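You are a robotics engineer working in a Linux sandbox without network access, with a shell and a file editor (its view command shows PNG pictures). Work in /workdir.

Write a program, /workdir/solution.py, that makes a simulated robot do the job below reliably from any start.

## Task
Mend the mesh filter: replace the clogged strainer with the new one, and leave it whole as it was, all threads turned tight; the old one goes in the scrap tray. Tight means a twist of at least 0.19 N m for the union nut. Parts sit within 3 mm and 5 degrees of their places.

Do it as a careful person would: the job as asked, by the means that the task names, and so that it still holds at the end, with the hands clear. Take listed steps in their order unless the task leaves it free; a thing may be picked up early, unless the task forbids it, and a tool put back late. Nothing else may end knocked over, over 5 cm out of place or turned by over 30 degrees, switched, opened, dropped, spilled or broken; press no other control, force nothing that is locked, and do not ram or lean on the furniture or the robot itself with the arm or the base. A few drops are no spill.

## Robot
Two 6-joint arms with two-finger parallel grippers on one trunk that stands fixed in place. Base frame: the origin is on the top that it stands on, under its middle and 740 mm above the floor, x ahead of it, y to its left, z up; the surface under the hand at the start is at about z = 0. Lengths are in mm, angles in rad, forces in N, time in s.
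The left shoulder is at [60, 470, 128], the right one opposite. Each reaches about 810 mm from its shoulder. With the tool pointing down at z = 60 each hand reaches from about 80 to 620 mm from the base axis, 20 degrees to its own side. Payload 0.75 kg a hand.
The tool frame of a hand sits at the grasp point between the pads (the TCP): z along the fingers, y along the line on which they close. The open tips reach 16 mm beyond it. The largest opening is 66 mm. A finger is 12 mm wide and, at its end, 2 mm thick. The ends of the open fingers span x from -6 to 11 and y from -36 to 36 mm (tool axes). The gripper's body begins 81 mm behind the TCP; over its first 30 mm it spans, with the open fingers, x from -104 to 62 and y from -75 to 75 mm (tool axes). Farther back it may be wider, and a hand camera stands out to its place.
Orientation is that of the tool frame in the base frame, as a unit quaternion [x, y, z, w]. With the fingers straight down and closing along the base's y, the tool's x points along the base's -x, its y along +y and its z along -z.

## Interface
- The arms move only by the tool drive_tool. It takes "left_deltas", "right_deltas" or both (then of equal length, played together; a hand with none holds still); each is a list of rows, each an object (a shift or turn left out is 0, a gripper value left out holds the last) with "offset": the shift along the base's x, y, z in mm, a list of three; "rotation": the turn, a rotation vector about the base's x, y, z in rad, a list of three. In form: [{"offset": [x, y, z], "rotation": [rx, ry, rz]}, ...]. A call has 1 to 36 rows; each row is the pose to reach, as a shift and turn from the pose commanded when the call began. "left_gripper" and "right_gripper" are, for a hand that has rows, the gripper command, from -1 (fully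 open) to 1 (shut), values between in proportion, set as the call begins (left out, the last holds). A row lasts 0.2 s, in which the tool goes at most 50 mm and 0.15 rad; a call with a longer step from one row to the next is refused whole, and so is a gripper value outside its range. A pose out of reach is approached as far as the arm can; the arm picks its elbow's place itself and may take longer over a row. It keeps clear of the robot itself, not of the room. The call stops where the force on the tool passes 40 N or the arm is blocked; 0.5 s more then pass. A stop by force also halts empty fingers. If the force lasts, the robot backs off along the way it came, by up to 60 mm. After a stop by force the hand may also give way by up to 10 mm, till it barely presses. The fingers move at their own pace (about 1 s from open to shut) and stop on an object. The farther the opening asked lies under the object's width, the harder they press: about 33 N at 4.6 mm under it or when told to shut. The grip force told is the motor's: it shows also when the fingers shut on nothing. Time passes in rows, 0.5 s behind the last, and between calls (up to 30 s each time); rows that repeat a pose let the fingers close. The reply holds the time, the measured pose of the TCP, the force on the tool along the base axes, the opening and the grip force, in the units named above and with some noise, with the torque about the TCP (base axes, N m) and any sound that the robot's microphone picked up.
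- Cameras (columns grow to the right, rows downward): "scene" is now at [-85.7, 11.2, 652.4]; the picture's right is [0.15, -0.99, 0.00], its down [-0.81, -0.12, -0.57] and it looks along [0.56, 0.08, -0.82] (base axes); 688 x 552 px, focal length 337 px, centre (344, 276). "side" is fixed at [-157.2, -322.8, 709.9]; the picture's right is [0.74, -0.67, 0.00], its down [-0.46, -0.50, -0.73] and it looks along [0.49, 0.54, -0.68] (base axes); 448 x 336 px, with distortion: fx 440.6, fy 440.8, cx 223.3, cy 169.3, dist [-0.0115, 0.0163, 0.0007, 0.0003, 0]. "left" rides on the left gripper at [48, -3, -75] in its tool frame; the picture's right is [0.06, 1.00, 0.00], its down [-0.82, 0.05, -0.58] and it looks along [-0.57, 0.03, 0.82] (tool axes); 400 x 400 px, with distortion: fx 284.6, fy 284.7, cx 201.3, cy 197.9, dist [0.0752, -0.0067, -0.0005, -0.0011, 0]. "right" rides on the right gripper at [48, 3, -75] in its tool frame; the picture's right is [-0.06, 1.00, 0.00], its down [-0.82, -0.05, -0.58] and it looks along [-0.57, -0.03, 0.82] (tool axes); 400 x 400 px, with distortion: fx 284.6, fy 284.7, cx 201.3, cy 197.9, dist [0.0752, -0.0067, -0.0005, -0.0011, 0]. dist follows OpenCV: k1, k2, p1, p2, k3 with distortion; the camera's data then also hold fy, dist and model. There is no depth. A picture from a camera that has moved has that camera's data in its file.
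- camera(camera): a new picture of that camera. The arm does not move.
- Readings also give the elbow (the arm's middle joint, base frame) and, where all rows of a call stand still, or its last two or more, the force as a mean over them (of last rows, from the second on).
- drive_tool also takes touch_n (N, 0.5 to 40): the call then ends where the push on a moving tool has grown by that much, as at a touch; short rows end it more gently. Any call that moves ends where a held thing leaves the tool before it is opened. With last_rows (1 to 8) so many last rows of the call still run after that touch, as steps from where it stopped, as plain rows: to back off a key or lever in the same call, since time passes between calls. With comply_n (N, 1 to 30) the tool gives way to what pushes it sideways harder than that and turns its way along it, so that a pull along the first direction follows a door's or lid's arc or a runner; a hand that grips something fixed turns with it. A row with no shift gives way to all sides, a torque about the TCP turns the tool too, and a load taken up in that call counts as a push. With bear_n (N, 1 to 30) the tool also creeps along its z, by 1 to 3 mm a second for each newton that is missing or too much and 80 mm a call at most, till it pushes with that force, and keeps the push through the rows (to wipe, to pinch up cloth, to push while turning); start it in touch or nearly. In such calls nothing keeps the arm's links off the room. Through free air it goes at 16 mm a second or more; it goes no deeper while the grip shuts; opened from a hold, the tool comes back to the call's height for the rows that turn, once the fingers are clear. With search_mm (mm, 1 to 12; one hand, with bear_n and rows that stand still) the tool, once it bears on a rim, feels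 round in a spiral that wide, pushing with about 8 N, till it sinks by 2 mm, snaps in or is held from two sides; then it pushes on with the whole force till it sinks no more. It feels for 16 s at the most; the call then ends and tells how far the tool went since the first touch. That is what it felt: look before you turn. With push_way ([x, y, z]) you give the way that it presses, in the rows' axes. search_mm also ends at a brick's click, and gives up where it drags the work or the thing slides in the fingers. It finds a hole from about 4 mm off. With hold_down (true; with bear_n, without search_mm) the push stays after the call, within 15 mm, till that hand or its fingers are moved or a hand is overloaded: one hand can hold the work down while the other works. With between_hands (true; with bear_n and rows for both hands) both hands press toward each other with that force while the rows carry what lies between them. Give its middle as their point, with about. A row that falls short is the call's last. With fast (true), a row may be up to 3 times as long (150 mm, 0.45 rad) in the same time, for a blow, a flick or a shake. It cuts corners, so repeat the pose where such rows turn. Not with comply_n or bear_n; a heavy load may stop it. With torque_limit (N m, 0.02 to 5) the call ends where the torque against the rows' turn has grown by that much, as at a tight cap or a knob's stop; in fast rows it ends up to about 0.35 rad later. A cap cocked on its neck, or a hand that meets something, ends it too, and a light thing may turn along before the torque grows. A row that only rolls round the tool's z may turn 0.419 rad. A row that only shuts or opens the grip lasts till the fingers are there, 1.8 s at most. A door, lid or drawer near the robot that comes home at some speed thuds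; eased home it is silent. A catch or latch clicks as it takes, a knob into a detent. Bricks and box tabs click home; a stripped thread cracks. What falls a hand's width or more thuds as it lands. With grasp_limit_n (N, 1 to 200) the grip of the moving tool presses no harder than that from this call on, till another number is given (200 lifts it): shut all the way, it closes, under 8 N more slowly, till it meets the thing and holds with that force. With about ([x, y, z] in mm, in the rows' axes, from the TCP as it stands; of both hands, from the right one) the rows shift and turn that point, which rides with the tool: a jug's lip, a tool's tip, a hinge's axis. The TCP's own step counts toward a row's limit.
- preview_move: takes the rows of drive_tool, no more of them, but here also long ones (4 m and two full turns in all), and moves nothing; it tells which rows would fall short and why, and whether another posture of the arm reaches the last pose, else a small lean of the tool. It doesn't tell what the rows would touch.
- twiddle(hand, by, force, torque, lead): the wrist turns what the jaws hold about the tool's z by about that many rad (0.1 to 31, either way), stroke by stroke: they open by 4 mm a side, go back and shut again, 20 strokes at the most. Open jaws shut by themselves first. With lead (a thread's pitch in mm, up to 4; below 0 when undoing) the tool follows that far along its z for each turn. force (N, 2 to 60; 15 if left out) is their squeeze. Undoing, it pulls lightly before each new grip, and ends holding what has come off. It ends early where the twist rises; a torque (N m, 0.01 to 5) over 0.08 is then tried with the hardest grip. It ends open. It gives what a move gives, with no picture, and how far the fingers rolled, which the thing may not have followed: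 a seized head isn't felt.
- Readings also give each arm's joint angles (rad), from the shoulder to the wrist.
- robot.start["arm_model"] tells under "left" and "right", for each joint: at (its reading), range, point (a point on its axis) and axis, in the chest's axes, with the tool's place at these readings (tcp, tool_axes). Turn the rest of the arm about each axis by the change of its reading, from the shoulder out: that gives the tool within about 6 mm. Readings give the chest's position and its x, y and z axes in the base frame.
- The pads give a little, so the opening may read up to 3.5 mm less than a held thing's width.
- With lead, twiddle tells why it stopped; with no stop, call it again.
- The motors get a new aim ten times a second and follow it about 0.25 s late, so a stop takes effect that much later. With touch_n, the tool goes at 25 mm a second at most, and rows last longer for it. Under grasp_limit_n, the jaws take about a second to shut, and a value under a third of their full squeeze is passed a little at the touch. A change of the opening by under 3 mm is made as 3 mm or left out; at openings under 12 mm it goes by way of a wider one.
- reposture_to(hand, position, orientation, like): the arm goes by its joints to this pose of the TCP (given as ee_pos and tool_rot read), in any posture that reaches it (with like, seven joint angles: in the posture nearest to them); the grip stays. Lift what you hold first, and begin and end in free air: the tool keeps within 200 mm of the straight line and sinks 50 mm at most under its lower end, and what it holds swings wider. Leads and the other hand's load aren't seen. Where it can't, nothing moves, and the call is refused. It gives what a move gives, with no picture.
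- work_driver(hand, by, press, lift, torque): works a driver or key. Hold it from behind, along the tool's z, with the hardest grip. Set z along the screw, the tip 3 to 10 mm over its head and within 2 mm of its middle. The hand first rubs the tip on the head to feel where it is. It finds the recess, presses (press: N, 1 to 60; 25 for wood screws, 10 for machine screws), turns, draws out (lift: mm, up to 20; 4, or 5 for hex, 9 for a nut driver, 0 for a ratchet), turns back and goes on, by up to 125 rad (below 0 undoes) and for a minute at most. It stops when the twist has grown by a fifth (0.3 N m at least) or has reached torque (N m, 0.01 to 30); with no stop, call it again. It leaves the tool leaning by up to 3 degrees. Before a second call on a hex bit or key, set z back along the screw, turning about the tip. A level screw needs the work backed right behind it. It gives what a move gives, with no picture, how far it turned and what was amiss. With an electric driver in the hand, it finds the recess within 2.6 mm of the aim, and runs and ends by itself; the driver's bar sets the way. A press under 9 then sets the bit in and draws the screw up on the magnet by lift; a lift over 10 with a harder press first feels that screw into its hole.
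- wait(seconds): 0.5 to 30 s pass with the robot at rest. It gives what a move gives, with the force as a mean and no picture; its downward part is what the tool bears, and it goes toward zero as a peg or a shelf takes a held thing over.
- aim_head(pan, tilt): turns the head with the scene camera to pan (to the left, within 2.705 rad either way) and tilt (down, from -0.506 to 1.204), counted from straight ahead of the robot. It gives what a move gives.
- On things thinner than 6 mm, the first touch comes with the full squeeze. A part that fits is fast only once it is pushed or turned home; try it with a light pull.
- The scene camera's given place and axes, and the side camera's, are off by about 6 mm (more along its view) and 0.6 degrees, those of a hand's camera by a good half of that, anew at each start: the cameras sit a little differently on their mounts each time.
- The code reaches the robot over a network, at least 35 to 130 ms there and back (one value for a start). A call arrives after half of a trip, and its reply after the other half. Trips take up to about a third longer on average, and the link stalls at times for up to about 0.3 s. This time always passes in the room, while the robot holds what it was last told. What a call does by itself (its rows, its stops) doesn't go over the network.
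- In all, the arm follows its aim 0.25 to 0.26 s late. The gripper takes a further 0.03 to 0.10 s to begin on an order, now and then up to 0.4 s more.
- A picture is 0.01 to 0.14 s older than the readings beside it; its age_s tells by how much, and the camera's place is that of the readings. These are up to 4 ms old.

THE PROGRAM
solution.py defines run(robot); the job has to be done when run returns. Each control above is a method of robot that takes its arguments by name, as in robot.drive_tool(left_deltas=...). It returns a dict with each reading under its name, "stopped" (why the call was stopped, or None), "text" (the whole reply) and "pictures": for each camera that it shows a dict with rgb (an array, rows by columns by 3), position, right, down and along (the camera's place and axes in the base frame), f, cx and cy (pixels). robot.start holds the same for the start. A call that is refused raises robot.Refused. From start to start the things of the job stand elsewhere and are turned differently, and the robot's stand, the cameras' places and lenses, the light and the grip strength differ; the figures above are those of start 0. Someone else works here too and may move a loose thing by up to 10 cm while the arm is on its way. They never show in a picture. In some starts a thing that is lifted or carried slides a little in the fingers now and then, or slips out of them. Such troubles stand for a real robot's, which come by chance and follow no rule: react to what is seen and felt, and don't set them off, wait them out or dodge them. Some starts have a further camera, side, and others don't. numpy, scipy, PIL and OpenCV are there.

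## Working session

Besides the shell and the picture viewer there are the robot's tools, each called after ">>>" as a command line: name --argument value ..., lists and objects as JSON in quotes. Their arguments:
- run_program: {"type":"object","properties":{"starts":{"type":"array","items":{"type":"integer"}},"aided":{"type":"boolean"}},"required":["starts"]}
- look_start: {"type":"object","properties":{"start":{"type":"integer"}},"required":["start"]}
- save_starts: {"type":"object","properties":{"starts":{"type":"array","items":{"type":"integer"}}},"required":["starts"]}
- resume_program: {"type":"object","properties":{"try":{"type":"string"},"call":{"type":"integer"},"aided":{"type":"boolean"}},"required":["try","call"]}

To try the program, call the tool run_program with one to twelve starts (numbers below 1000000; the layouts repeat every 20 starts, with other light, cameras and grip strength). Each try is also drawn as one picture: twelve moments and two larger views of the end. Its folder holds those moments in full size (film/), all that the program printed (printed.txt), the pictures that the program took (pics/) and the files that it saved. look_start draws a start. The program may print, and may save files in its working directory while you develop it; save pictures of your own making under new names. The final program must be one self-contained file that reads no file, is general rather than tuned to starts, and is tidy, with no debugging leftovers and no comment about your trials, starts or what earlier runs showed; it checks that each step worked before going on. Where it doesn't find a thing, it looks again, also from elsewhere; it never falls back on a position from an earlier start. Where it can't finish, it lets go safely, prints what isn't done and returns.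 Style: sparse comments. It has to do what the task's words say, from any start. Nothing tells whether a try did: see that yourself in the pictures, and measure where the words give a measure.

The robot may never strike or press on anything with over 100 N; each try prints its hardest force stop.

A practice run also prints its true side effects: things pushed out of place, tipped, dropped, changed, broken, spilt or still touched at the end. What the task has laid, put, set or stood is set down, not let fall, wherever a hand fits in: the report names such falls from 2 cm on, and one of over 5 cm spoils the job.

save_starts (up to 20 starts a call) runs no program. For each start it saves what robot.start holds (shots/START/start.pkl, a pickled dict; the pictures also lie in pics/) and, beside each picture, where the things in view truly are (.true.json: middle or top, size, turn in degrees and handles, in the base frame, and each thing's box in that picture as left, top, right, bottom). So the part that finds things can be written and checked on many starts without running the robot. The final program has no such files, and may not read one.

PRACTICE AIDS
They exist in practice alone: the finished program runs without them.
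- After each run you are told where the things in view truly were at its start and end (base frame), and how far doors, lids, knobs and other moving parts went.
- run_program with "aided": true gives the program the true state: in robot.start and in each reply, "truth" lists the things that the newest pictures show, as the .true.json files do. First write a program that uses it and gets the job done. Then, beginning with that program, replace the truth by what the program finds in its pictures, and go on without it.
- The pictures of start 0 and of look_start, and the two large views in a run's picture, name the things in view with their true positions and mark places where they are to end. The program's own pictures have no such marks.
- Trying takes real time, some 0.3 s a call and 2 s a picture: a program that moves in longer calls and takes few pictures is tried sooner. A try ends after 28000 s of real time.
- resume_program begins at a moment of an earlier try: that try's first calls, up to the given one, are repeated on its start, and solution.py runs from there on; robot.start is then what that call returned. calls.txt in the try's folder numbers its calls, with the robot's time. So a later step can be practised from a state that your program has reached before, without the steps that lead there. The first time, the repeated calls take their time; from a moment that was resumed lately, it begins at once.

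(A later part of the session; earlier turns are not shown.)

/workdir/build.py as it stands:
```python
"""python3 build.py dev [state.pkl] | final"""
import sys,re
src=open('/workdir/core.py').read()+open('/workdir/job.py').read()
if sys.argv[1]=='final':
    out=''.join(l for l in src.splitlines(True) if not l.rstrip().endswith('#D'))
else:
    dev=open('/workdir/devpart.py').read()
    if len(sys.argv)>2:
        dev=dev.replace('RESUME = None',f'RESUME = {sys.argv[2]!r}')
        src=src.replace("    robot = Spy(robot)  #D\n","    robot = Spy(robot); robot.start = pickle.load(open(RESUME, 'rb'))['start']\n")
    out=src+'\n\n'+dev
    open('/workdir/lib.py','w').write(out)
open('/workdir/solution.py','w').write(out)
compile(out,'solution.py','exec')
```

View /workdir/v/m.png

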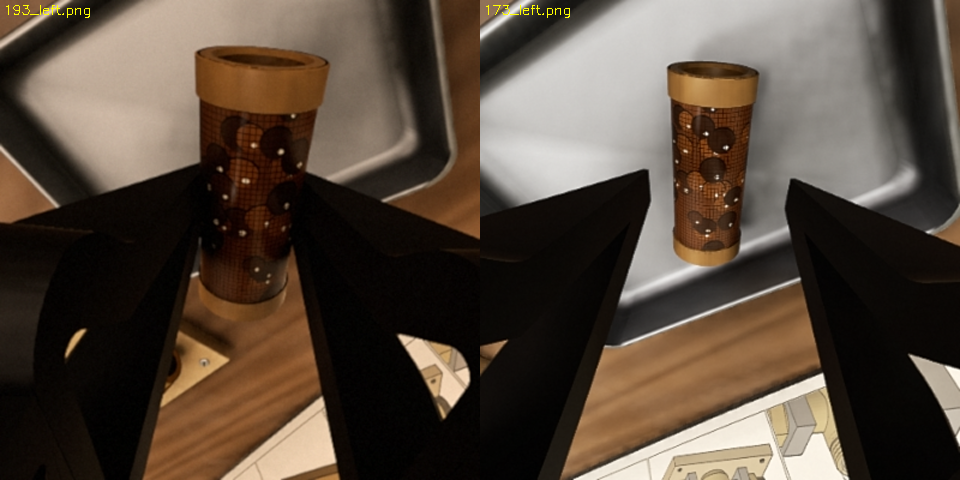

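```bash
cd /workdir && wc -l core.py job.py devpart.py build.py && cat core.py
```

```text
  616 core.py
  522 job.py
   51 devpart.py
   14 build.py
 1203 total
from collections import namedtuple
from contextlib import suppress

import cv2
import numpy as np
from scipy.ndimage import map_coordinates
from scipy.spatial.transform import Rotation

UP = np.array([0., 0., 1.])
EYE = np.eye(3)
TCP = np.zeros(3)
TIP = np.array([3.8, 0, 15.5])  # middle of the fingers' ends, in tool axes


class Trouble(Exception):
    pass


def rot(v):
    return Rotation.from_rotvec(v).as_matrix()


def rotvec(R):
    return Rotation.from_matrix(R).as_rotvec()


def frame(*columns):
    u, _, v = np.linalg.svd(np.array(columns, float).T)
    return u @ v


def norm(v):
    return np.linalg.norm(v, axis=-1)


def unit(v):
    return v / (norm(v)[..., None] + 1e-12)


def at(p, z):
    return np.array([p[0], p[1], z], float)


def grid(centre, reach, step):
    steps = np.arange(-reach, reach + .1, step)
    points = np.stack(np.meshgrid(steps, steps, [0]), -1).reshape(-1, 3)
    return at(centre, 0) + points[norm(points) <= reach]


def spread(*sigmas):
    return np.diag(np.square(np.hstack(sigmas).astype(float)))


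# Outlines are arrays of rows (point, tangent, outward direction) in the thing's own frame.

def segment(a, b, out, step=3.):
    a, b = np.array(a, float), np.array(b, float)
    n = max(2, int(norm(b - a) / step))
    points = a + (np.arange(n)[:, None] + .5) / n * (b - a)
    return np.stack(np.broadcast_arrays(points, unit(b - a), np.array(out, float)), 1)


def circle(centre, radius, n=36):
    a = np.arange(n) * 2 * np.pi / n
    out = np.stack([np.cos(a), np.sin(a), 0 * a], 1)
    return np.stack([np.array(centre) + radius * out, np.cross(UP, out), out], 1)


def rectangle(a, b, z, step=3.):
    c = np.array([(-a, -b, z), (a, -b, z), (a, b, z), (-a, b, z)])
    outs = [(0, -1, 0), (1, 0, 0), (0, 1, 0), (-1, 0, 0)]
    return np.vstack([segment(c[i], c[(i + 1) % 4], outs[i], step) for i in range(4)])


def crosses(eye, points, cylinders, far=1.):
    """Which sight lines meet one of the upright cylinders (foot, top, radius) before `far` times the point."""
    d = points - eye
    d[:, 2] += 1e-9
    hit = np.zeros(len(points), bool)
    for foot, top, radius in cylinders:
        s = np.clip((np.array([[foot], [top]]) - eye[2]) / d[:, 2], 0, far)
        nearest = np.clip(-d[:, :2] @ eye[:2] / norm(d[:, :2]) ** 2, s.min(0), s.max(0))
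        hit |= (s[0] != s[1]) & (norm(eye[:2] + nearest[:, None] * d[:, :2]) < radius)
    return hit


def silhouette(cylinders, covers=()):
    def outline(eye):
        parts = []
        for foot, top, radius in cylinders:
            parts += [circle((0, 0, z), radius) for z in (foot, top)]
            if norm(eye[:2]) > radius + 1:
                half = np.arccos(radius / norm(eye[:2]))
                for a in np.arctan2(eye[1], eye[0]) + np.array([-half, half]):
                    out = np.array([np.cos(a), np.sin(a), 0])
                    parts.append(segment(radius * out + foot * UP, radius * out + top * UP, out))
        rows = np.vstack(parts)
        beside = rows[:, 0] + .3 * rows[:, 2]
        return rows[~crosses(eye, beside, cylinders, 9.) & ~crosses(eye, beside, covers)]
    return outline


def tube(foot, top, radius, bore):
    outer, ring = silhouette([(foot, top, radius)]), circle((0, 0, top), bore)
    ring[:, 2] *= -1
    return lambda eye: np.vstack([outer(eye), ring[ring[:, 2, :2] @ unit(eye[:2]) < .3]])


def plate_outline(eye):
    screws = [circle((x, y, 10.5), 3.6, 8) for x in (-33, 33) for y in (-73, 73)]
    rows = np.vstack([rectangle(45, 85, 10)] + screws)
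    hidden = crosses(eye, rows[:, 0], [(10, 74, 31), (60, 160, 25)])
    for y in range(-66, 67, 11):
        hidden |= crosses(eye - (0, y, 0), rows[:, 0] - (0, y, 0), [(11, 50, 21)])
    return rows[~hidden]


def finger_corners(width, side):
    """Outer edge, the two corners of the tip, inner edge: the finger as its camera sees it, in tool axes."""
    near = np.array([9.13, side * (width / 2 + .25), 15.5])
    far = np.array([-1.5, side * (width / 2 + .37), 15.78])
    return np.array([near + (3.7, side * 21.9, -30), near, far, far + (-5.1, 0, -30)])


def finger_outline(width):
    parts = []
    for side in (-1, 1):
        c = finger_corners(width, side)
        parts += [segment(c[0], c[1], (1, 0, 0), 2), segment(c[1], c[2], UP, 1)[1:-1], segment(c[2], c[3], (-1, 0, 0), 2)]
    return lambda eye: np.vstack(parts)


def sample(image, uv):
    return map_coordinates(image, [uv[..., 1], uv[..., 0]], order=1, mode='nearest')


def table_colour(picture):
    some = picture['rgb'][::4, ::4].reshape(-1, 3) + 1.
    wood = (some[:, 0] > 45) & (some[:, 0] > 1.25 * some[:, 2]) & (some[:, 0] < 1.8 * some[:, 1])
    return np.median(some[wood] if wood.sum() > 200 else some, 0)


class View:
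    """A picture with its camera; colours are taken relative to the table's."""

    def __init__(self, picture, table):
        self.R = frame(picture['right'], picture['down'], picture['along'])
        self.t = np.array(picture['position'], float)
        self.focal = np.array([picture['f'], picture.get('fy', picture['f'])], float)
        self.centre = np.array([picture['cx'], picture['cy']], float)
        self.dist = np.array(picture.get('dist', np.zeros(5)), float)
        self.rgb = cv2.GaussianBlur((picture['rgb'] / table).astype(np.float32), (0, 0), .7)
        r, g, b = self.rgb.transpose(2, 0, 1)
        self.light = (g + b) / 2
        self.pale = b - r
        self.red = r - g
        self.blue = b - 3 * r
        self.grey = b > 1.35 * r + .05
        self.wood = ~self.grey & (g > .7 * r) & (r > .2)
        self.masked = np.pad(np.zeros(np.subtract(g.shape, 8), np.uint8), 4, constant_values=1)

    def pixels(self, points):
        """Pixels of points given in the camera's axes."""
        xy = points[..., :2] / np.maximum(points[..., 2:], 1)
        x, y = np.moveaxis(np.clip(xy, -3, 3), -1, 0)
        k1, k2, p1, p2, k3 = self.dist
        r2 = np.minimum(x * x + y * y, 2)
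        gain = 1 + r2 * (k1 + r2 * (k2 + r2 * k3))
        xy = np.stack([x * gain + 2 * p1 * x * y + p2 * (r2 + 2 * x * x),
                       y * gain + 2 * p2 * x * y + p1 * (r2 + 2 * y * y)], -1)
        return xy * self.focal + self.centre

    def project(self, points):
        return self.pixels((points - self.t) @ self.R)

    def on_level(self, uv, z):
        """Where the sight lines of pixels meet the height z."""
        xy = (np.asarray(uv, float).reshape(-1, 1, 2) - self.centre) / self.focal
        xy = cv2.undistortPoints(xy, EYE, self.dist).reshape(np.shape(uv))
        d = np.concatenate([xy, np.ones_like(xy[..., :1])], -1) @ self.R.T
        return self.t + d * (z - self.t[2]) / np.minimum(d[..., 2:], -1e-3)

    def seen(self, uv):
        return sample(self.masked, uv) == 0

    def cover(self, mask, points):
        """The share of the points, along their last axis but one, that show the mask."""
        u, v = np.moveaxis(np.rint(self.project(points)).astype(int), -1, 0)
        mask = mask & (self.masked == 0)
        return mask[np.clip(v, 0, mask.shape[0] - 1), np.clip(u, 0, mask.shape[1] - 1)].mean(-1)

    def find(self, mask, shape, places):
        """At which place an upright cylinder of the mask's colour best stands free on the table, and how well."""
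        foot, top, radius, margin = shape
        ring = circle((0, 0, 0), 1, 12)[:, 0]
        height = ((foot + top) / 2 + np.sign(ring[:, 0].round(2)) * (top - foot) / 2)[:, None] * UP
        ahead = unit((places - self.t) * (1, 1, 0))[:, None]
        out = ring[:, :1] * ahead + ring[:, 1:2] * np.cross(UP, ahead)
        middle = places[:, None] + height
        score = (self.cover(mask, np.hstack([middle + .8 * radius * out, middle - .4 * radius * ahead]))
                 - 2 * self.cover(~self.wood, middle + (radius + margin) * out))
        best = places[score.argmax()]
        good = (score > score.max() - .08) & (norm(places - best) < radius)
        return places[good].mean(0), score.max()

    def relative(self, p, R=EYE):
        return self.R.T @ (p - self.t), self.R.T @ R

    def trace(self, rows, pose):
        p, R = pose
        points = rows[:, 0] @ R.T + p
        uv, along, out = (self.pixels(points + d @ R.T) for d in (0 * UP, .1 * rows[:, 1], .1 * rows[:, 2]))
        normal = unit(along - uv)[:, ::-1] * (1, -1)
        return uv, normal * np.sign(((out - uv) * normal).sum(1))[:, None]

    def rough_match(self, image, uv, normal, reach, turns, scales, step):
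        """The shift, turn and scale in the picture that lay an outline best on falling edges."""
        soft = cv2.GaussianBlur(image, (0, 0), 1.3)
        gx, gy = (np.pad(cv2.Sobel(soft, -1, *k) / 8 * (self.masked == 0), 1) for k in ((1, 0), (0, 1)))
        shifts = np.arange(-reach, reach + 1, 2)
        middle = uv.mean(0)
        best, found = -np.inf, uv
        for turn in turns:
            for scale in scales:
                moved = middle + scale * (uv - middle) @ rot(turn * UP)[:2, :2]
                u, v = np.rint(moved + 1).astype(int).T[:, :, None, None]
                u, v = np.clip(u + shifts, 0, gx.shape[1] - 1), np.clip(v + shifts[:, None], 0, gx.shape[0] - 1)
                fall = -(gx[v, u] * normal[:, :1, None] + gy[v, u] * normal[:, 1:, None])
                score = np.clip(fall, -.15 * step, .6 * step).sum(0)
                i, j = np.unravel_index(score.argmax(), score.shape)
                if score[i, j] > best:
                    best, found = score[i, j], moved + (shifts[j], shifts[i])
        return found

    def edges(self, image, uv, normal, reach, step):
        """The offset along each normal of the steepest fall, and whether there is one."""
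        s = np.arange(-reach - 1, reach + 1.01, .25)
        profile = sample(image, uv[:, None] + s[:, None] * normal[:, None])
        fall, s = profile[:, :-8] - profile[:, 8:], s[4:-4]
        k = fall.argmax(1)
        weight = np.clip(fall - .6 * fall.max(1, keepdims=True), 0, None) * (abs(s - s[k, None]) < 1.6)
        offset = weight @ s / (weight.sum(1) + 1e-9)
        return offset, (fall.max(1) > step / 2) & (k > 0) & (k < len(s) - 1)

    def fit(self, image, outline, place, start, cov, step, reach=0, turns=(0,), scales=(1,)):
        """Refine the parameters of `place` (a pose in camera axes) till the outline lies on edges of the image.

        Returns them, their covariance, the number of points on an edge and their share of those in view."""
        x = start = np.array(start, float)
        prior = np.linalg.inv(cov)
        deltas = np.diag(np.sqrt(np.diag(cov)) * 1e-3)

        def visible():
            p, R = place(x)
            rows = outline(-p @ R)
            return (rows, *self.trace(rows, (p, R)))

        def solve(x, rows, goal, normal, scale):
            def misfit(x):
                p, R = place(x)
                return ((self.pixels(rows[:, 0] @ R.T + p) - goal) * normal).sum(1)
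            r = misfit(x)
            J = np.stack([(misfit(x + d) - r) / d.sum() for d in deltas], 1)
            for _ in range(4):
                weight = 4 / (1 + (r / scale) ** 2)
                info = J.T @ (J * weight[:, None]) + prior
                change = -np.linalg.solve(info, J.T @ (weight * r) + prior @ (x - start))
                x, r = x + change, r + J @ change
            return x, info, r

        rows, uv, normal = visible()
        if reach and len(rows) > 8:
            goal = self.rough_match(image, uv, normal, reach, turns, scales, step)
            for _ in range(2):
                x = solve(x, rows, goal, normal, 50)[0]
        for reach in (5, 4, 3, 2, 2):
            rows, uv, normal = visible()
            offset, good = self.edges(image, uv, normal, reach, step)
            seen = self.seen(uv)
            good &= seen
            if good.sum() < 8:
                return start, cov, 0, 0.
            goal = uv + offset[:, None] * normal
            x, info, r = solve(x, rows[good], goal[good], normal[good], reach / 4)
        hits = int((abs(r) < .9).sum())
        return x, np.linalg.inv(info), hits, hits / seen.sum()


class Arm:
    """One arm. Its moves bring `point`, given in tool axes, to a place, with the fingers leaned outward by `tilt`
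    and turned by `roll`."""

    PLAY = np.array([.002, .012, .0055, .0035, .005, .0035])
    STIFFNESS = np.array([43, 265, 227, 10, 37, 10]) * 1e3

    def __init__(self, rig, name):
        self.rig, self.name = rig, name
        model = rig.state['arm_model'][name]
        chest, axes = np.array(rig.state['chest position']), frame(*rig.state['chest axes'])
        self.used = np.flatnonzero(norm(np.array(model['axis'], float)) > .5)
        self.zero = np.array(model['at'])[self.used]
        self.limits = np.array(model['range'])[self.used].T
        self.pivots = np.array(model['point'])[self.used] @ axes.T + chest
        self.axes = unit(np.array(model['axis'])[self.used] @ axes.T)
        self.end = axes @ model['tcp'] + chest, axes @ frame(*model['tool_axes'])
        self.shoulder = self.pivots[1]
        self.roll_sign = np.sign(self.axes[5] @ self.end[1][:, 2])
        view = View(rig.state['pictures'][name], rig.tables[name])
        p, R = self.chain(self.joints())
        self.mount = (view.t - p) @ R, R.T @ view.R
        # errors of the joint readings, the camera's mount (turn, shift) and the arm's foot (shift, lean)
        self.error = np.zeros(17)
        self.cov = spread([.03, .01, .015, .05, .03, .07], [.006] * 3, [5] * 3, [12, 12, 2], [.003] * 2)
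        self.command = self.plan = self.joints()
        self.sag = np.zeros(6)
        self.adrift = True  # the pose that the robot takes as commanded may differ from `command`
        self.point, self.tilt, self.roll = TIP, 0., 0.
        self.held = None

    def reading(self, key):
        return np.array(self.rig.state[f'{self.name}_{key}'], float)

    def chain(self, q, jacobian=False):
        p, R, pivots, axes = np.zeros(3), EYE, [], []
        for pivot, axis, turn in zip(self.pivots, self.axes, rot(self.axes * (q - self.zero)[:, None])):
            pivots.append(R @ pivot + p)
            axes.append(R @ axis)
            p, R = p + R @ (pivot - turn @ pivot), R @ turn
        p, R = R @ self.end[0] + p, R @ self.end[1]
        return (p, R, np.hstack([np.cross(axes, p - pivots), axes]).T) if jacobian else (p, R)

    def inverse(self, p, R, q):
        weight = np.array([1, 1, 1, 200, 200, 200.])
        for _ in range(40):
            p1, R1, J = self.chain(q, True)
            miss = np.hstack([p - p1, rotvec(R @ R1.T)]) * weight
            if norm(miss) < .02:
                break
            J = J * weight[:, None]
            change = np.linalg.solve(J.T @ J + 9 * np.eye(6), J.T @ miss)
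            q = q + change / max(1, abs(change).max() / .3)
        return q, norm(miss)

    def joints(self):
        q = self.reading('joint angles')[self.used]
        p, _, J = self.chain(q, True)
        return q + J[:3].T @ np.linalg.solve(J[:3] @ J[:3].T + 5e3 * EYE, self.reading('ee_pos') - p)

    def true_pose(self, q, error):
        p, R = self.chain(q + error[:6])
        lean = rot([*error[15:17], 0])
        return lean @ (p - self.shoulder) + self.shoulder + error[12:15], lean @ R

    def pose(self, q=None):
        p, R = self.true_pose(self.joints() if q is None else q, self.error)
        return p + R @ self.point, R

    def place(self):
        return self.pose()[0]

    def heading(self, p):
        return np.arctan2(*(p - self.shoulder - self.error[12:15])[1::-1])

    def attitude(self, p, tilt, roll):
        return rot(self.heading(p) * UP) @ rot([0, -tilt, 0]) @ np.diag([-1., 1, -1]) @ rot(roll * UP)

    def angles(self, q):
        p, R = self.pose(q)
        z = rot(-self.heading(p) * UP) @ R[:, 2]
        tilt, roll = np.arctan2(z[0], -z[2]), self.roll_sign * q[5]
        return tilt, roll + rotvec(self.attitude(p, tilt, roll).T @ R)[2]

    def solve(self, p, tilt, roll, seed=None, bend=.4):
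        """Joint readings for a pose, or None where the elbow would be bent by less than `bend`."""
        R = self.attitude(p, tilt, roll)
        if seed is None:
            seed = np.array([self.heading(p) * self.axes[0, 2], .2, 1.3, 0, 1.6 - 1.5 * tilt, self.roll_sign * roll])
        lean = rot([*self.error[15:17], 0])
        tcp = (p - R @ self.point - self.shoulder - self.error[12:15]) @ lean + self.shoulder
        q, miss = self.inverse(tcp, lean.T @ R, seed + self.error[:6])
        q = q - self.error[:6]
        inside = (q > self.limits[0] + .03).all() and (q < self.limits[1] - .03).all()
        return q if miss < 1 and inside and q[2] > bend else None

    def lean(self, places, least=0.):
        """Choose the smallest tilt with which all the places are in easy reach."""
        for tilt in np.arange(least, 1.1, .05):
            if all(self.solve(p, tilt, self.roll, bend=.7) is not None for p in places):
                self.tilt = tilt
                return
        raise Trouble(f'the {self.name} arm cannot reach {np.round(places)}')

    def drive(self, commands=(), **options):
        """Play joint commands as rows; with none the hand holds still."""
        p0, R0 = self.chain(self.command)
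        commands = list(commands) or [self.command]
        rows = []
        for q in commands:
            p, R = self.chain(q)
            rows.append({'offset': (p - p0).tolist(), 'rotation': rotvec(R @ R0.T).tolist()})
        state = self.rig.call('drive_tool', **{f'{self.name}_deltas': rows}, **options)
        self.command = commands[-1]
        if state['stopped'] or 'out of reach' in state['text']:
            self.command = self.plan = self.joints()
            self.adrift = True
        if self.held and self.width() < 6.5:
            part, self.held, self.point = self.held, None, TIP
            self.plan = self.joints()
            raise Trouble(f'the {part.name} slipped out of the fingers')
        return state['stopped']

    def anchor(self):
        """In free air, tell the robot the commanded pose outright."""
        if not self.adrift:
            return
        position, R = self.chain(self.command)
        like = np.zeros(len(self.reading('joint angles')))
        like[self.used] = self.command
        with suppress(self.rig.robot.Refused):
            self.rig.call('reposture_to', hand=self.name, position=position.tolist(),
                          orientation=Rotation.from_matrix(R).as_quat().tolist(), like=like.tolist())
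            self.adrift = False

    def spin(self, roll, step=.4, rest=0, **options):
        """Roll the hand and leave the other joints as they are told."""
        turn = np.eye(6)[5] * self.roll_sign * (roll - self.roll)
        shares = np.linspace(0, 1, int(abs(turn[5]) / step) + 2)[1:].tolist() + [1] * rest
        self.plan, self.roll = self.plan + turn, roll
        stopped = self.drive([self.command + share * turn for share in shares], **options)
        if stopped:
            self.roll = self.angles(self.plan)[1]
        return stopped

    def move(self, p, step=3., load=0., **options):
        """A straight move from the pose last aimed at, pushing down with `load`; joints are led by their friction."""
        begin = np.hstack([self.pose(self.plan)[0], self.angles(self.plan)])
        way = np.hstack([p, self.tilt, self.roll]) - begin
        n = int(max(norm(way[:3]) / step, (abs(way[3:]).sum() + norm(way[:2]) / 300) / .12)) + 1
        commands, q = [], self.plan
        for share in np.arange(1, n + 1) / n:
            pose, last = begin + share * way, q
            q = self.solve(pose[:3], *pose[3:], last)
            if q is None:
                raise Trouble(f'the {self.name} arm cannot reach {np.round(p)}')
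            lead = np.clip((q - last) / (.1 * abs(q - last).max() + 1e-4), -1, 1) * self.PLAY
            _, R, J = self.chain(q, True)
            commands.append(q + self.sag + lead - load * (J[2] + np.cross(R @ self.point, UP) @ J[3:]) / self.STIFFNESS)
        jump = commands[0] - self.command
        commands = [self.command + jump / 2] * bool(abs(jump).max() > .012) + commands
        self.plan = q
        for i in range(0, len(commands), 36):
            stopped = self.drive(commands[i:i + 36], **options)
            if stopped:
                return stopped

    def go(self, p, step=25.):
        """Move through free air, and learn the joints' sag from what is left."""
        stopped = self.move(p, step)
        if stopped:
            raise Trouble(f'the {self.name} arm was stopped: {stopped}')
        self.sag = np.clip(self.sag + .5 * (self.plan - self.joints()), -.05, .05)

    def travel(self, p, height, step=25.):
        """Go up to the height, across and down."""
        here = self.pose(self.plan)[0]
        if norm((p - here)[:2]) > 10:
            if here[2] < height - 5:
                self.go(at(here, height), step)
            if p[2] < height - 5:
                self.go(at(p, height), step)
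        self.go(p, step)

    def settle(self):
        """Shake the friction out with a dying swing, in free air."""
        self.anchor()
        for _ in range(3):
            centre = self.plan + self.sag
            self.drive([centre + self.PLAY * size * (-1) ** i for i, size in enumerate(np.linspace(2.3, 0, 10))])
            miss = self.plan - self.joints()
            self.sag = np.clip(self.sag + .8 * miss, -.05, .05)
            if abs(miss).max() < .004:
                break

    def rehearse(self, p, hover, within=.6, bias=0.):
        """Come straight down to `hover` mm over p till that ends where it should. Returns what to add to the aim."""
        side = rot(self.heading(p) * UP)[:, 1]
        for gain in (.8, .6, .5, .4):
            self.move(p + bias + (hover + 10) * UP + 1.5 * side, 10)
            self.move(p + bias + hover * UP)
            miss = p + hover * UP - self.place()
            log('      rehearse', miss)  #D
            if norm(miss * (1, 1, .4)) < within:
                break
            bias = bias + gain * np.clip(miss, -5, 5)
        return bias

    def press(self, p, force):
        """Push straight down over p from the height at hand; returns the height reached."""
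        z = self.place()[2]
        above = self.solve(at(p, z + 1), self.tilt, self.roll, self.plan)
        self.plan = self.plan if above is None else above
        self.move(at(p, z - 1), 1.5, force)
        show(self, f'press {force}')  #D
        return self.place()[2]

    def swing(self, p, tilt):
        """Pass the wrist's straight position, with the whole arm in one plane."""
        self.anchor()
        q = self.solve(p, tilt, self.roll)
        if q is None:
            raise Trouble(f'the {self.name} arm cannot reach {np.round(p)}')
        commands = np.linspace(self.command, q + self.sag, 20)
        commands[:, 3] = 0
        self.plan, self.tilt = q, tilt
        if self.drive(commands):
            raise Trouble(f'the {self.name} arm was stopped')

    def open(self, width=66.):
        self.held = None
        self.drive(**{f'{self.name}_gripper': 1 - width / 33})

    def shut(self, force=60):
        self.drive(**{f'{self.name}_gripper': 1.}, grasp_limit_n=force)
        return self.width()

    def width(self):
        return float(self.reading('width'))

    def upright(self):
        """The tool's axes in which a thing stands upright at the present tilt, as columns."""
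        return self.attitude(self.shoulder + (500, 0, 0), self.tilt, self.roll).T

    def camera_pose(self, q, error):
        p, R = self.true_pose(q, error)
        return p + R @ (self.mount[0] + error[9:12]), R @ rot(error[6:9]) @ self.mount[1]

    def in_camera(self, error):
        """The tool's pose in the camera's axes."""
        R = (rot(error[6:9]) @ self.mount[1]).T
        return -R @ (self.mount[0] + error[9:12]), R

    def look(self, plate=None, fingers=False):
        """A picture from the hand. The fingers and the filter's plate in it correct the arm's model."""
        view = self.rig.view(self.name)
        R = view.R @ self.mount[1].T
        q = self.inverse(view.t - R @ self.mount[0], R, self.joints())[0]
        if fingers:
            dark = -np.minimum(view.rgb.mean(2), 1.2)
            x, cov, hits, share = view.fit(dark, finger_outline(self.width()), self.in_camera, self.error, self.cov,
                                           .3, 30, scales=np.arange(.88, 1.17, .02))
            log('   fingers', hits, share)  #D
            if share > .6:
                self.error, self.cov = x, cov
        p, R = self.in_camera(self.error)
        for side in (-1, 1):
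            c = view.pixels(finger_corners(self.width(), side) @ R.T + p)
            c[[0, 3]] += 12 * (c[[0, 3]] - c[[1, 2]])
            cv2.fillPoly(view.masked, [np.rint(c).astype(np.int32)], 1)
        view.masked = cv2.dilate(view.masked, np.ones((7, 7), np.uint8))
        view.t, view.R = self.camera_pose(q, self.error)
        view.calibrated = plate is not None and self.calibrate(view, q, plate)
        return view

    def follow(self):
        """Measure how the held part hangs in the fingers, and set `point` and `tilt` to match."""
        view, part = self.look(), self.held
        t, T = self.in_camera(self.error)

        def in_tool(x):
            turn = rot([*x[3:], 0])
            return TIP + x[:3] + turn @ (self.point - TIP), turn @ self.upright()

        def place(x):
            p, R = in_tool(x)
            return t + T @ p, T @ R

        x, _, hits, share = view.fit(getattr(view, part.colour), part.outline, place, np.zeros(5), spread(part.play),
                                     part.step, 14, scales=(.92, .96, 1, 1.04))
        followed(self, view, x, in_tool(x)[0], hits, share)  #D
        if hits > 18 and share > .45:
            self.point, self.tilt = in_tool(x)[0], self.tilt + x[4]
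        return view

    def calibrate(self, view, q, plate):
        def camera(x):
            t, R = self.camera_pose(q, x[:17])
            return t + x[17:20], rot(x[20:]) @ R

        def place(x):
            t, R = camera(x)
            return (plate[0] - t) @ R, R.T @ plate[1]

        cov = spread(np.zeros(17), [.3] * 3, [.001] * 3)
        cov[:17, :17] = self.cov
        x, cov, hits, share = view.fit(view.light, plate_outline, place, np.pad(self.error, (0, 6)), cov, .16,
                                       *((60, np.arange(-.18, .19, .03), (.95, 1, 1.05)) if self.cov[0, 0] > 8e-4 else (16,)))
        log('   plate', hits, share, self.true_pose(q, x[:17])[0] - self.true_pose(q, self.error)[0])  #D
        if hits < 45 or share < .6:
            return False
        self.error, self.cov = x[:17], cov[:17, :17] + spread([.0004] * 6, np.zeros(6), [.15] * 3, [0, 0])
        view.t, view.R = camera(x)
        return True


class Rig:
    def __init__(self, robot):
        self.robot, self.state = robot, robot.start
        self.tables = {name: table_colour(picture) for name, picture in self.state['pictures'].items()}
        self.left, self.right = Arm(self, 'left'), Arm(self, 'right')

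    def call(self, name, **arguments):
        self.state = getattr(self.robot, name)(**arguments)
        return self.state

    def view(self, camera):
        return View(self.robot.camera(camera=camera)['pictures'][camera], self.tables[camera])
```

```bash
cd /workdir && cat job.py
```

```text
# Heights over the table when the filter is whole, and sizes of its parts.
SEAT, RIM, FLANGE, SHOULDER = 50., 58., 115., 142.
LENGTH, SPIGOT = 62., 8.
ON_NIPPLE = 77.  # height of the TCP when the palm rests on the bowl's nipple
OVER_FILTER, OVER_PARTS = 185., 145.
TIGHT = .33  # N m over the wrist's friction
STROKE = 2.

# How a part shows: colour, contrast of its outline, the outline over its foot, and its play in the fingers.
Part = namedtuple('Part', 'name colour step outline play', defaults=[None] * 4)
BOWL = Part('bowl', 'blue', .5, tube(16, 82, 23, 20), (2, 1, 4, .02, .06))
PARKED_BOWL = Part('bowl', 'blue', .8, silhouette([(18, 84, 23)]))
PLUG = Part('plug', 'red', .15, silhouette([(8, 11, 13.6), (11, 25, 5.6)]), (.7, .5, 4, .001, .001))
PLUGGED = PLUG._replace(name='plugged strainer', outline=silhouette([(62, 65, 13.6), (65, 79, 5.6)]))
NEW = Part('new strainer', 'pale', .3, silhouette([(0, 7, 13), (7, 55, 12.4), (55, 62, 13)]))
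CLOGGED = Part('clogged strainer')


class Job:
    def __init__(self, robot):
        self.rig = Rig(robot)
        self.arms = [self.rig.left, self.rig.right]
        self.head = self.rig.state['head pan, tilt']
        self.taken = {}

    def steps(self):
        return [('find the parts', self.survey),
                ('undo the union nut', self.unscrew),
                ('set the bowl aside', self.park_bowl),
                ('take out the clogged strainer and pull its plug', self.pull_strainer),
                ('lay the clogged strainer in the tray', self.scrap_strainer),
                ('plug the new strainer', self.fit_plug),
                ('seat the new strainer', self.seat_strainer),
                ('put the bowl back', self.return_bowl),
                ('tighten the union nut', self.screw)]

    # Looking

    def overviews(self):
        """Pictures of the whole table, each from elsewhere."""
        yield self.rig.view('scene')
        for arm in self.arms:
            self.stand_by(arm)
        for pan, tilt in ((0, 0), (.4, 0), (-.4, 0), (0, -.3)):
            self.rig.call('aim_head', pan=self.head[0] + pan, tilt=self.head[1] + tilt)
            view = self.rig.view('scene')
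            self.rig.call('aim_head', pan=self.head[0], tilt=self.head[1])
            yield view
        if 'side' in self.rig.tables:
            yield self.rig.view('side')

    def search(self, name, finder):
        for view in self.overviews():
            found = finder(view)
            if found is not None:
                log('search', name, found)  #D
                return found
        raise Trouble(f'the {name} is not to be seen')

    def off_plate(self, places):
        """How far places lie from the filter's plate."""
        return norm(np.maximum(abs((places - self.filter) @ self.plate[1])[..., :2] - (45, 85), 0))

    def table(self, step, clear=10):
        places = grid(self.filter, 480, step)
        keep = (self.off_plate(places) > clear) & (norm(places) > 75) & (places[:, 0] > -20)
        for arm in self.arms:
            keep &= norm((places - arm.shoulder)[:, :2]) > 130
        return places[keep]

    def find_plate(self, view):
        _, _, stats, centres = cv2.connectedComponentsWithStats((view.blue > .1).astype(np.uint8))
        best, found = 30, None
        for k in 1 + np.argsort(-stats[1:, 4])[:8]:
            p = view.on_level(centres[k], 85)[:2]
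            for yaw in np.arange(12) * np.pi / 12 if stats[k, 4] > 40 and norm(p) < 700 else ():
                x, _, hits, share = view.fit(view.light, plate_outline, lambda x: view.relative(at(x, 0), rot(x[2] * UP)),
                                             [*p, yaw], spread(15, 15, .3), .16, 6, (-.1, 0, .1))
                if hits * share > best and share > .55 and norm(x[:2] - p) < 20:
                    best, found = hits * share, (at(x, 0), rot(x[2] * UP))
        return found

    def find_tray(self, view):
        p, score = view.find(view.grey, (4, 20, 48, 58), self.table(8, 45))
        for _ in range(4):
            places = grid(p, 100, 4)
            share = view.cover(view.grey, places[:, None] + 15 * UP) * (self.off_plate(places) > 10)
            p = share @ places / (share.sum() + 1e-9)
        log('   tray', p, score)  #D
        return p if score > .72 else None

    def find_strainer(self, view, places=None):
        p, score = view.find(view.grey & (view.blue < 0), (0, LENGTH, 13, 7), self.table(4) if places is None else places)
        log('   strainer', p, score)  #D
        return p if score > .68 else None

    def find_bowl(self, view, places=None):
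        """The bowl's foot: on the filter, or on the table."""
        def blue(p):
            return view.cover(view.blue > 0, p + 23 * unit(at(view.t - p, 0)) + np.arange(30, 80, 5)[:, None] * UP)
        log('   bowl on filter', blue(at(self.filter, SEAT)))  #D
        if places is None and blue(at(self.filter, SEAT)) > .6:
            return at(self.filter, SEAT)
        p, score = view.find(view.grey, (20, 84, 23, 14), self.table(5, 25) if places is None else places)
        log('   bowl', p, score, blue(p))  #D
        return p if score > .6 and blue(p) > .4 else None

    def free_spot(self, arm, near, room):
        """The nearest bare spot of table with that much room, in easy reach of the arm."""
        def finder(view):
            places = self.table(10, room)
            places = places[(norm(places) > 130) & (places[:, 0] > 90) & (places[:, 0] < self.filter[0] + 20)]
            for p, distance in self.taken.values():
                places = places[norm(places - p) > distance + room]
            reach = norm((places - arm.shoulder)[:, :2])
            places = places[(reach > 230) & (reach < 540)]
            places = places[view.cover(view.wood, places[:, None] + grid(TCP, room, 8)) > .9]
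            return places[norm(places - near).argmin()] if len(places) else None
        return self.search('free spot', finder)

    def measure(self, view, part, p, sigmas=(4, 4, .01)):
        """Where a part that stands upright near p is by its outline, or None."""
        x, _, hits, share = view.fit(getattr(view, part.colour), part.outline, view.relative, p, spread(*sigmas), part.step, 8)
        log('   outline', part.name, x, 'moved', x - p, hits, share)  #D
        return x if hits > 20 and share > .45 else None

    def approach(self, arm, part, finder, p, middle, hover):
        """Come to hover over a loose part last seen at p. Returns its place as the hand's camera measures it."""
        def look():
            view = arm.look()
            view.masked |= cv2.dilate((view.red > .45 * view.rgb[..., 0]).astype(np.uint8), np.ones((5, 5), np.uint8))
            return view

        for _ in range(5):
            p = self.search(part.name, finder) if p is None else p
            arm.travel(at(p, OVER_PARTS), OVER_PARTS)
            arm.go(at(p, middle) + arm.attitude(p, arm.tilt, 0) @ (arm.point - (8, 0, 170 - middle)))
            view = look()
            aimed, p = p, finder(view, grid(p, 60, 2))
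            p = p if p is None else self.measure(view, part, p)
            if p is not None and norm(p - aimed) < 20:
                arm.go(at(p, hover))
                arm.settle()
                p = self.measure(look(), part, p, (2, 2, .01))
                if p is not None:
                    return p
        raise Trouble(f'the {part.name} could not be made out')

    # Moving

    def stand_by(self, arm):
        here = arm.place()
        arm.travel(np.array([330, np.copysign(400, arm.shoulder[1]), 240]), max(OVER_FILTER, min(here[2], 240)), 35)

    def calibrate(self, arm):
        """Learn the arm's errors from views of the filter's plate."""
        good, target = 0, at(self.filter, 20)
        try:
            for lean, roll in [(0, 0), (.35, 0), (0, 2.4), (0, -1.5), (0, 0), (.2, .8), (.3, -.7), (0, 0)]:
                arm.point, arm.roll = np.array([-20, 0, 215.]), roll
                arm.lean([target], .35)
                arm.tilt += lean
                arm.go(target, 35)
                good += arm.look(self.plate, fingers=good < 3).calibrated
                if good >= 5 and not roll:
                    break
        finally:
            arm.point, arm.roll = TIP, 0.
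        if good < 4:
            raise Trouble(f'the {arm.name} hand does not see the filter well')

    def over_filter(self, arm, height):
        arm.travel(at(self.filter, height), OVER_FILTER)
        arm.settle()
        arm.look(self.plate)

    def pick(self, arm, part, foot, shoulder):
        """Lift a part by its knob, with the fingertips on the shoulder that lies so high over its foot."""
        arm.open(26)
        p = foot + (shoulder + 5 * np.sin(arm.tilt)) * UP
        bias = arm.rehearse(p, 5, 1)
        arm.open(19)
        arm.move(p + bias, load=2)
        show(arm, f'touch {p}')  #D
        if not 11 < arm.shut() < 14.5:
            self.let_go(arm)
            raise Trouble(f'the {part.name} could not be gripped')
        show(arm, 'pinch')  #D
        p, R = arm.pose()
        arm.held, arm.point, arm.tilt = part, TIP + (foot - p) @ R * (1, 0, 1), arm.angles(arm.joints())[0]
        arm.move(foot + 15 * UP)
        if foot[2] > RIM / 2:
            arm.go(at(foot, OVER_PARTS if part is BOWL else RIM + 25), 6)

    def let_go(self, arm):
        arm.open(max(28, arm.width() + 18))
        arm.point = TIP
        arm.go(arm.place() + 30 * UP, 8)

    def set_down(self, arm, spot):
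        arm.travel(spot + 20 * UP, OVER_PARTS, 15)
        if arm.held.outline:
            arm.follow()
        arm.move(spot + 2 * UP)
        for _ in range(4):
            z = arm.place()[2]
            if arm.press(spot, 4) > z - .6:
                break
        if arm.place()[2] > spot[2] + 12:
            raise Trouble(f'something lies under the {arm.held.name}')
        self.let_go(arm)

    def feel_in(self, arm, mouth, spacing, rings):
        """Lower the held part into a mouth; where it lands on the rim, try again a little aside."""
        bias = 0
        for ring in range(1, rings + 1):
            for aside in [TCP, *circle(TCP, ring * spacing, 6 * ring)[:, 0]]:
                arm.move(mouth + aside + bias + 15 * UP, 5)
                arm.follow()
                bias = arm.rehearse(mouth + aside, 3, bias=bias)
                aim = mouth + aside + bias
                arm.move(aim - 3 * UP, 2, 2)
                show(arm, f'feel {aside}')  #D
                if arm.place()[2] < mouth[2] - 1.2 and arm.press(aim, 6) < mouth[2] - 2.5:
                    return aim
        raise Trouble(f'the {arm.held.name} does not go in')

    def push_home(self, arm, aim, home, forces):
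        """Press the held part down to the height `home`, and let go of it there."""
        for force in forces:
            z = arm.press(aim, force)
            if z < home - 4:
                raise Trouble(f'there is nothing under the {arm.held.name}')
        if z > home + 1.5:
            z = arm.press(aim, forces[-1] + 6)
        arm.press(aim, 0)
        if z > home + 2.5:
            raise Trouble(f'the {arm.held.name} does not go home')
        self.let_go(arm)

    def clear_hands(self):
        for arm in self.arms:
            with suppress(Trouble, self.rig.robot.Refused):
                if arm.held:
                    self.set_down(arm, self.free_spot(arm, at(arm.place(), 0), 40))
            with suppress(Trouble, self.rig.robot.Refused):
                self.stand_by(arm)

    # The union nut

    def over_nut(self, roll):
        arm = self.turner
        arm.point, arm.roll = TCP, 0.
        arm.open()
        arm.lean([at(self.filter, OVER_FILTER + 15)])
        arm.travel(at(self.filter, OVER_FILTER + 15), OVER_FILTER + 15)
        arm.tilt = 0.
        arm.go(at(self.filter, 160))
        arm.spin(roll)
        arm.settle()
        arm.look(self.plate)
        arm.move(at(self.filter, ON_NIPPLE + 14), 10)
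        arm.move(at(self.filter, ON_NIPPLE + 5))

    def take_nut(self, roll, force):
        arm = self.turner
        if arm.width() < 64:
            arm.open()
        if abs(arm.roll - roll) > .01:
            arm.spin(roll)
        for load in (6, 8, 10):
            if arm.place()[2] > ON_NIPPLE + 1.3 or arm.adrift and load == 6:
                arm.press(self.filter, load)
        held = 54 < arm.shut(force) < 60
        show(arm, 'nut')  #D
        return held

    def turn_nut(self, roll, step, **options):
        """Returns the angle through which the hand rolled and kept its grip, and why it stopped early."""
        arm = self.turner
        before = arm.angles(arm.joints())[1]
        stopped = arm.spin(roll, step, **options)
        show(arm, 'turned')  #D
        return abs(arm.angles(arm.joints())[1] - before) * (arm.width() > 54), stopped

    def leave_nut(self):
        arm = self.turner
        arm.open()
        arm.move(at(self.filter, 160), 10)
        arm.spin(0.)
        arm.point = TIP
        arm.lean([at(self.filter, OVER_FILTER)], .2)
        arm.go(at(self.filter, OVER_FILTER))

    def nut_lifts(self):
        arm = self.turner
        z = arm.place()[2]
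        arm.plan = arm.joints()
        arm.move(at(self.filter, z + 7))
        free = arm.place()[2] > z + 4 and arm.width() > 54
        show(arm, f'lift {free}')  #D
        arm.move(at(self.filter, z))
        return free

    def twist(self):
        """Roll on by a little and read the torque at rest."""
        arm = self.turner
        arm.spin(arm.roll + .05, rest=2)
        log('   twist', arm.reading('wrist_torque')[2], arm.angles(arm.joints())[1], arm.width())  #D
        return arm.reading('wrist_torque')[2]

    def tighten(self, friction):
        """Twist on in small steps while the nut resists; true once it holds the torque wanted."""
        twists = [self.twist() - friction]
        for _ in range(12):
            twists.append(self.twist() - friction)
            if not .12 < np.mean(twists[-2:]) < TIGHT:
                break
        return np.mean(twists[-2:]) >= TIGHT

    # The steps. Each can be begun again after a trouble.

    def survey(self):
        for arm in self.arms:
            self.stand_by(arm)
            arm.anchor()
        self.plate = self.search('filter', self.find_plate)
        self.filter = self.plate[0]
        self.taken['tray'] = self.search('tray', self.find_tray), 90
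        self.taken['strainer'] = self.search(NEW.name, self.find_strainer), 45
        self.arms.sort(key=lambda arm: norm(arm.shoulder - self.taken['strainer'][0]) - norm(arm.shoulder - self.taken['tray'][0]))
        self.fitter, self.helper = self.arms
        farther = norm(self.fitter.shoulder - self.filter) - norm(self.helper.shoulder - self.filter)
        self.turner = self.helper if farther > 40 else self.fitter
        for arm in self.arms:
            if arm is not self.turner:
                self.calibrate(arm)
                self.stand_by(arm)
        self.calibrate(self.turner)

    def unscrew(self):
        arm, turned, free = self.turner, 0, False
        self.over_nut(STROKE)
        for stroke in range(10):
            if self.take_nut(STROKE, 25 if stroke < 6 else 33):
                turned += self.turn_nut(-STROKE, .3 if stroke else .15)[0]
            free = turned > 20 and arm.width() > 54 and self.nut_lifts()
            if free:
                break
        self.leave_nut()
        if not free:
            raise Trouble('the union nut does not come free')

    def fetch_bowl(self, goal):
        arm = self.turner
        p = self.search(BOWL.name, self.find_bowl)
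        arm.lean([at(q, OVER_PARTS + 110) for q in (p, goal)], .1)
        if p[2] > 0:
            self.over_filter(arm, 180)
        else:
            p = self.approach(arm, PARKED_BOWL, self.find_bowl, p, 70, 135)
        self.pick(arm, BOWL, p, SHOULDER - SEAT)

    def park_bowl(self):
        arm = self.turner
        self.taken['strainer'] = self.search(NEW.name, self.find_strainer), 45
        spot = self.free_spot(arm, self.filter + 130 * unit(at(arm.shoulder - self.filter, 0)), 55)
        if not arm.held:
            self.fetch_bowl(spot)
        self.set_down(arm, spot)
        self.taken['bowl'] = spot, 40
        if arm is not self.fitter:
            self.stand_by(arm)

    def pull_plug(self):
        """Hold the strainer with the helping hand and draw the plug out of it, a little harder each time."""
        arm, helper = self.fitter, self.helper
        start, hold = arm.place(), helper.pose(helper.plan)[0]
        if 19 < helper.shut() < 28:
            helper.held, gap = CLOGGED, arm.place()[2] - helper.place()[2]
            for force in (0, 5, 10, 15, 20, 25):
                if force:
                    helper.move(hold, load=force)
                arm.move(start + 16 * UP, load=-force)
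                show(arm, f'pull {force}'), show(helper)  #D
                if arm.place()[2] - helper.place()[2] > gap + 11:
                    arm.go(start + 35 * UP, 10)
                    arm.held, arm.point = PLUG, arm.point + (LENGTH - SPIGOT) * arm.upright()[:, 2]
                    return
            helper.move(hold)
            arm.move(start)
        helper.open()
        raise Trouble('the plug does not come out of the clogged strainer')

    def pull_strainer(self):
        arm, helper = self.fitter, self.helper
        spot = self.free_spot(arm, np.array([200, np.copysign(50, arm.shoulder[1]), 0]), 35)
        if not arm.held:
            arm.lean([at(self.filter, OVER_PARTS + 80), at(spot, 300), at(self.taken['strainer'][0], OVER_PARTS + 80)], .2)
            self.over_filter(arm, 165)
            self.pick(arm, PLUGGED, at(self.filter, SEAT), FLANGE - SEAT)
        arm.travel(at(spot, 170), OVER_PARTS, 15)
        arm.follow()
        middle = arm.pose()[0] + LENGTH / 2 * UP
        back = -rot(helper.heading(middle) * UP)[:, 0]
        helper.point, helper.tilt = TIP - (0, 0, 16), 0.
        helper.open()
        helper.go(at(middle + 210 * back, 230), 35)
        helper.swing(at(middle + 120 * back, 230), np.pi / 2)
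        try:
            helper.go(middle + 55 * back)
            helper.settle()
            helper.go(middle, 10)
            self.pull_plug()
        finally:
            helper.go(middle + 120 * back)
            helper.swing(at(middle + 210 * back, 230), 0.)
            helper.point = TIP
        self.stand_by(arm)

    def scrap_strainer(self):
        arm = self.helper
        if not arm.held:
            raise Trouble('the clogged strainer is lost')
        self.stand_by(arm)
        tray = self.search('tray', self.find_tray)
        arm.travel(at(tray, 60), OVER_PARTS)
        view, floor = arm.look(), circle(at(tray, 4), 35)[:, 0]
        log('floor', view.cover(view.grey, floor), view.cover(~view.grey, floor))  #D
        if view.cover(view.grey, floor) < 1.2 * view.cover(~view.grey, floor):
            raise Trouble('the tray is not under the hand')
        self.set_down(arm, at(tray, 4))
        keepview(arm.look(), 'scrapped', tray)  #D
        self.stand_by(arm)
        self.taken['tray'] = tray, 90

    def fit_plug(self):
        arm = self.fitter
        if not arm.held:
            raise Trouble('the plug is lost')
        p = self.approach(arm, NEW, self.find_strainer, None, LENGTH / 2, LENGTH + 25)
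        aim = self.feel_in(arm, at(p, LENGTH), 1.5, 2)
        self.push_home(arm, aim, LENGTH - SPIGOT, (12, 18, 23))
        self.taken['strainer'] = p, 45

    def seat_strainer(self):
        arm = self.fitter
        if not arm.held:
            p = self.measure(arm.look(), PLUGGED, self.taken['strainer'][0], (4, 4, .5))
            keepview(self.rig.view('scene'), 'plugged', p)  #D
            if p is None:
                p = self.approach(arm, NEW, self.find_strainer, None, LENGTH / 2, 100)
            self.pick(arm, PLUGGED, p, FLANGE - SEAT)
        arm.travel(at(self.filter, RIM + 25), OVER_PARTS, 15)
        arm.settle()
        aim = self.feel_in(arm, at(self.filter, RIM), 1.8, 2)
        self.push_home(arm, aim, SEAT, (10, 16))
        self.taken['strainer'] = at(self.filter, SEAT), 45
        p = self.measure(arm.look(), PLUGGED, at(self.filter, SEAT), (3, 3, 3))
        tr(self.rig, 'plug', 'new')  #D
        if p is None or norm(p - at(self.filter, SEAT)) > 5:
            raise Trouble('the new strainer does not sit in its place')
        if arm is not self.turner:
            self.stand_by(arm)

    def return_bowl(self):
        arm = self.turner
        if arm.held:
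            self.set_down(arm, self.taken['bowl'][0])
            self.stand_by(arm)
            self.calibrate(arm)
        self.fetch_bowl(self.filter)
        arm.travel(at(self.filter, OVER_PARTS), OVER_PARTS, 15)
        aim = self.feel_in(arm, at(self.filter, FLANGE), 2, 1)
        arm.move(at(aim, RIM + 15), 4)
        aim = self.feel_in(arm, at(self.filter, RIM), 1.5, 2)
        self.push_home(arm, aim, SEAT, (8,))
        tr(self.rig, 'bowl', 'nut', 'sleeve', cam=arm.name)  #D

    def screw(self):
        arm, turned, tight = self.turner, 0, False
        self.over_nut(-STROKE - .2)
        arm.press(self.filter, 6)
        friction = np.clip(np.mean([self.twist() for _ in range(4)]), .04, .12)
        for _ in range(12):
            if self.take_nut(-STROKE, 15 if turned < 22 else 27):
                angle, stopped = self.turn_nut(STROKE, .3 if turned < 13 else .12, torque_limit=.32)
                turned += angle
                tight = (stopped or turned > 19) and self.take_nut(0., 27) and self.tighten(friction)
            if tight:
                break
        self.leave_nut()
        log('turned', turned)  #D
        # The sleeve rides on the nut, and so shows how far down its thread the nut is.
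        p = self.measure(arm.look(self.plate), PARKED_BOWL, at(self.filter, SEAT), (1, 1, 3))
        tr(self.rig, 'bowl', 'nut', 'sleeve')  #D
        if not tight or turned < 15 and (p is None or p[2] > SEAT):
            self.unscrew()
            raise Trouble('the union nut does not run home on its thread')


def run(robot):
    robot = Spy(robot)  #D
    job = Job(robot)
    steps, tries = job.steps(), 0
    job, steps = maybe_resume(job, steps, robot)  #D
    while steps and tries < 4:
        name, step = steps[0]
        keep(job, name)  #D
        try:
            step()
            steps, tries = steps[1:], 0
        except (Trouble, robot.Refused) as trouble:
            print(f'Trouble ({name}): {trouble}.')
            trace(job)  #D
            tries += 1
    job.clear_hands()
    if steps:
        print('Not done:', '; '.join(name for name, _ in steps))
    finish(job)  #D
```

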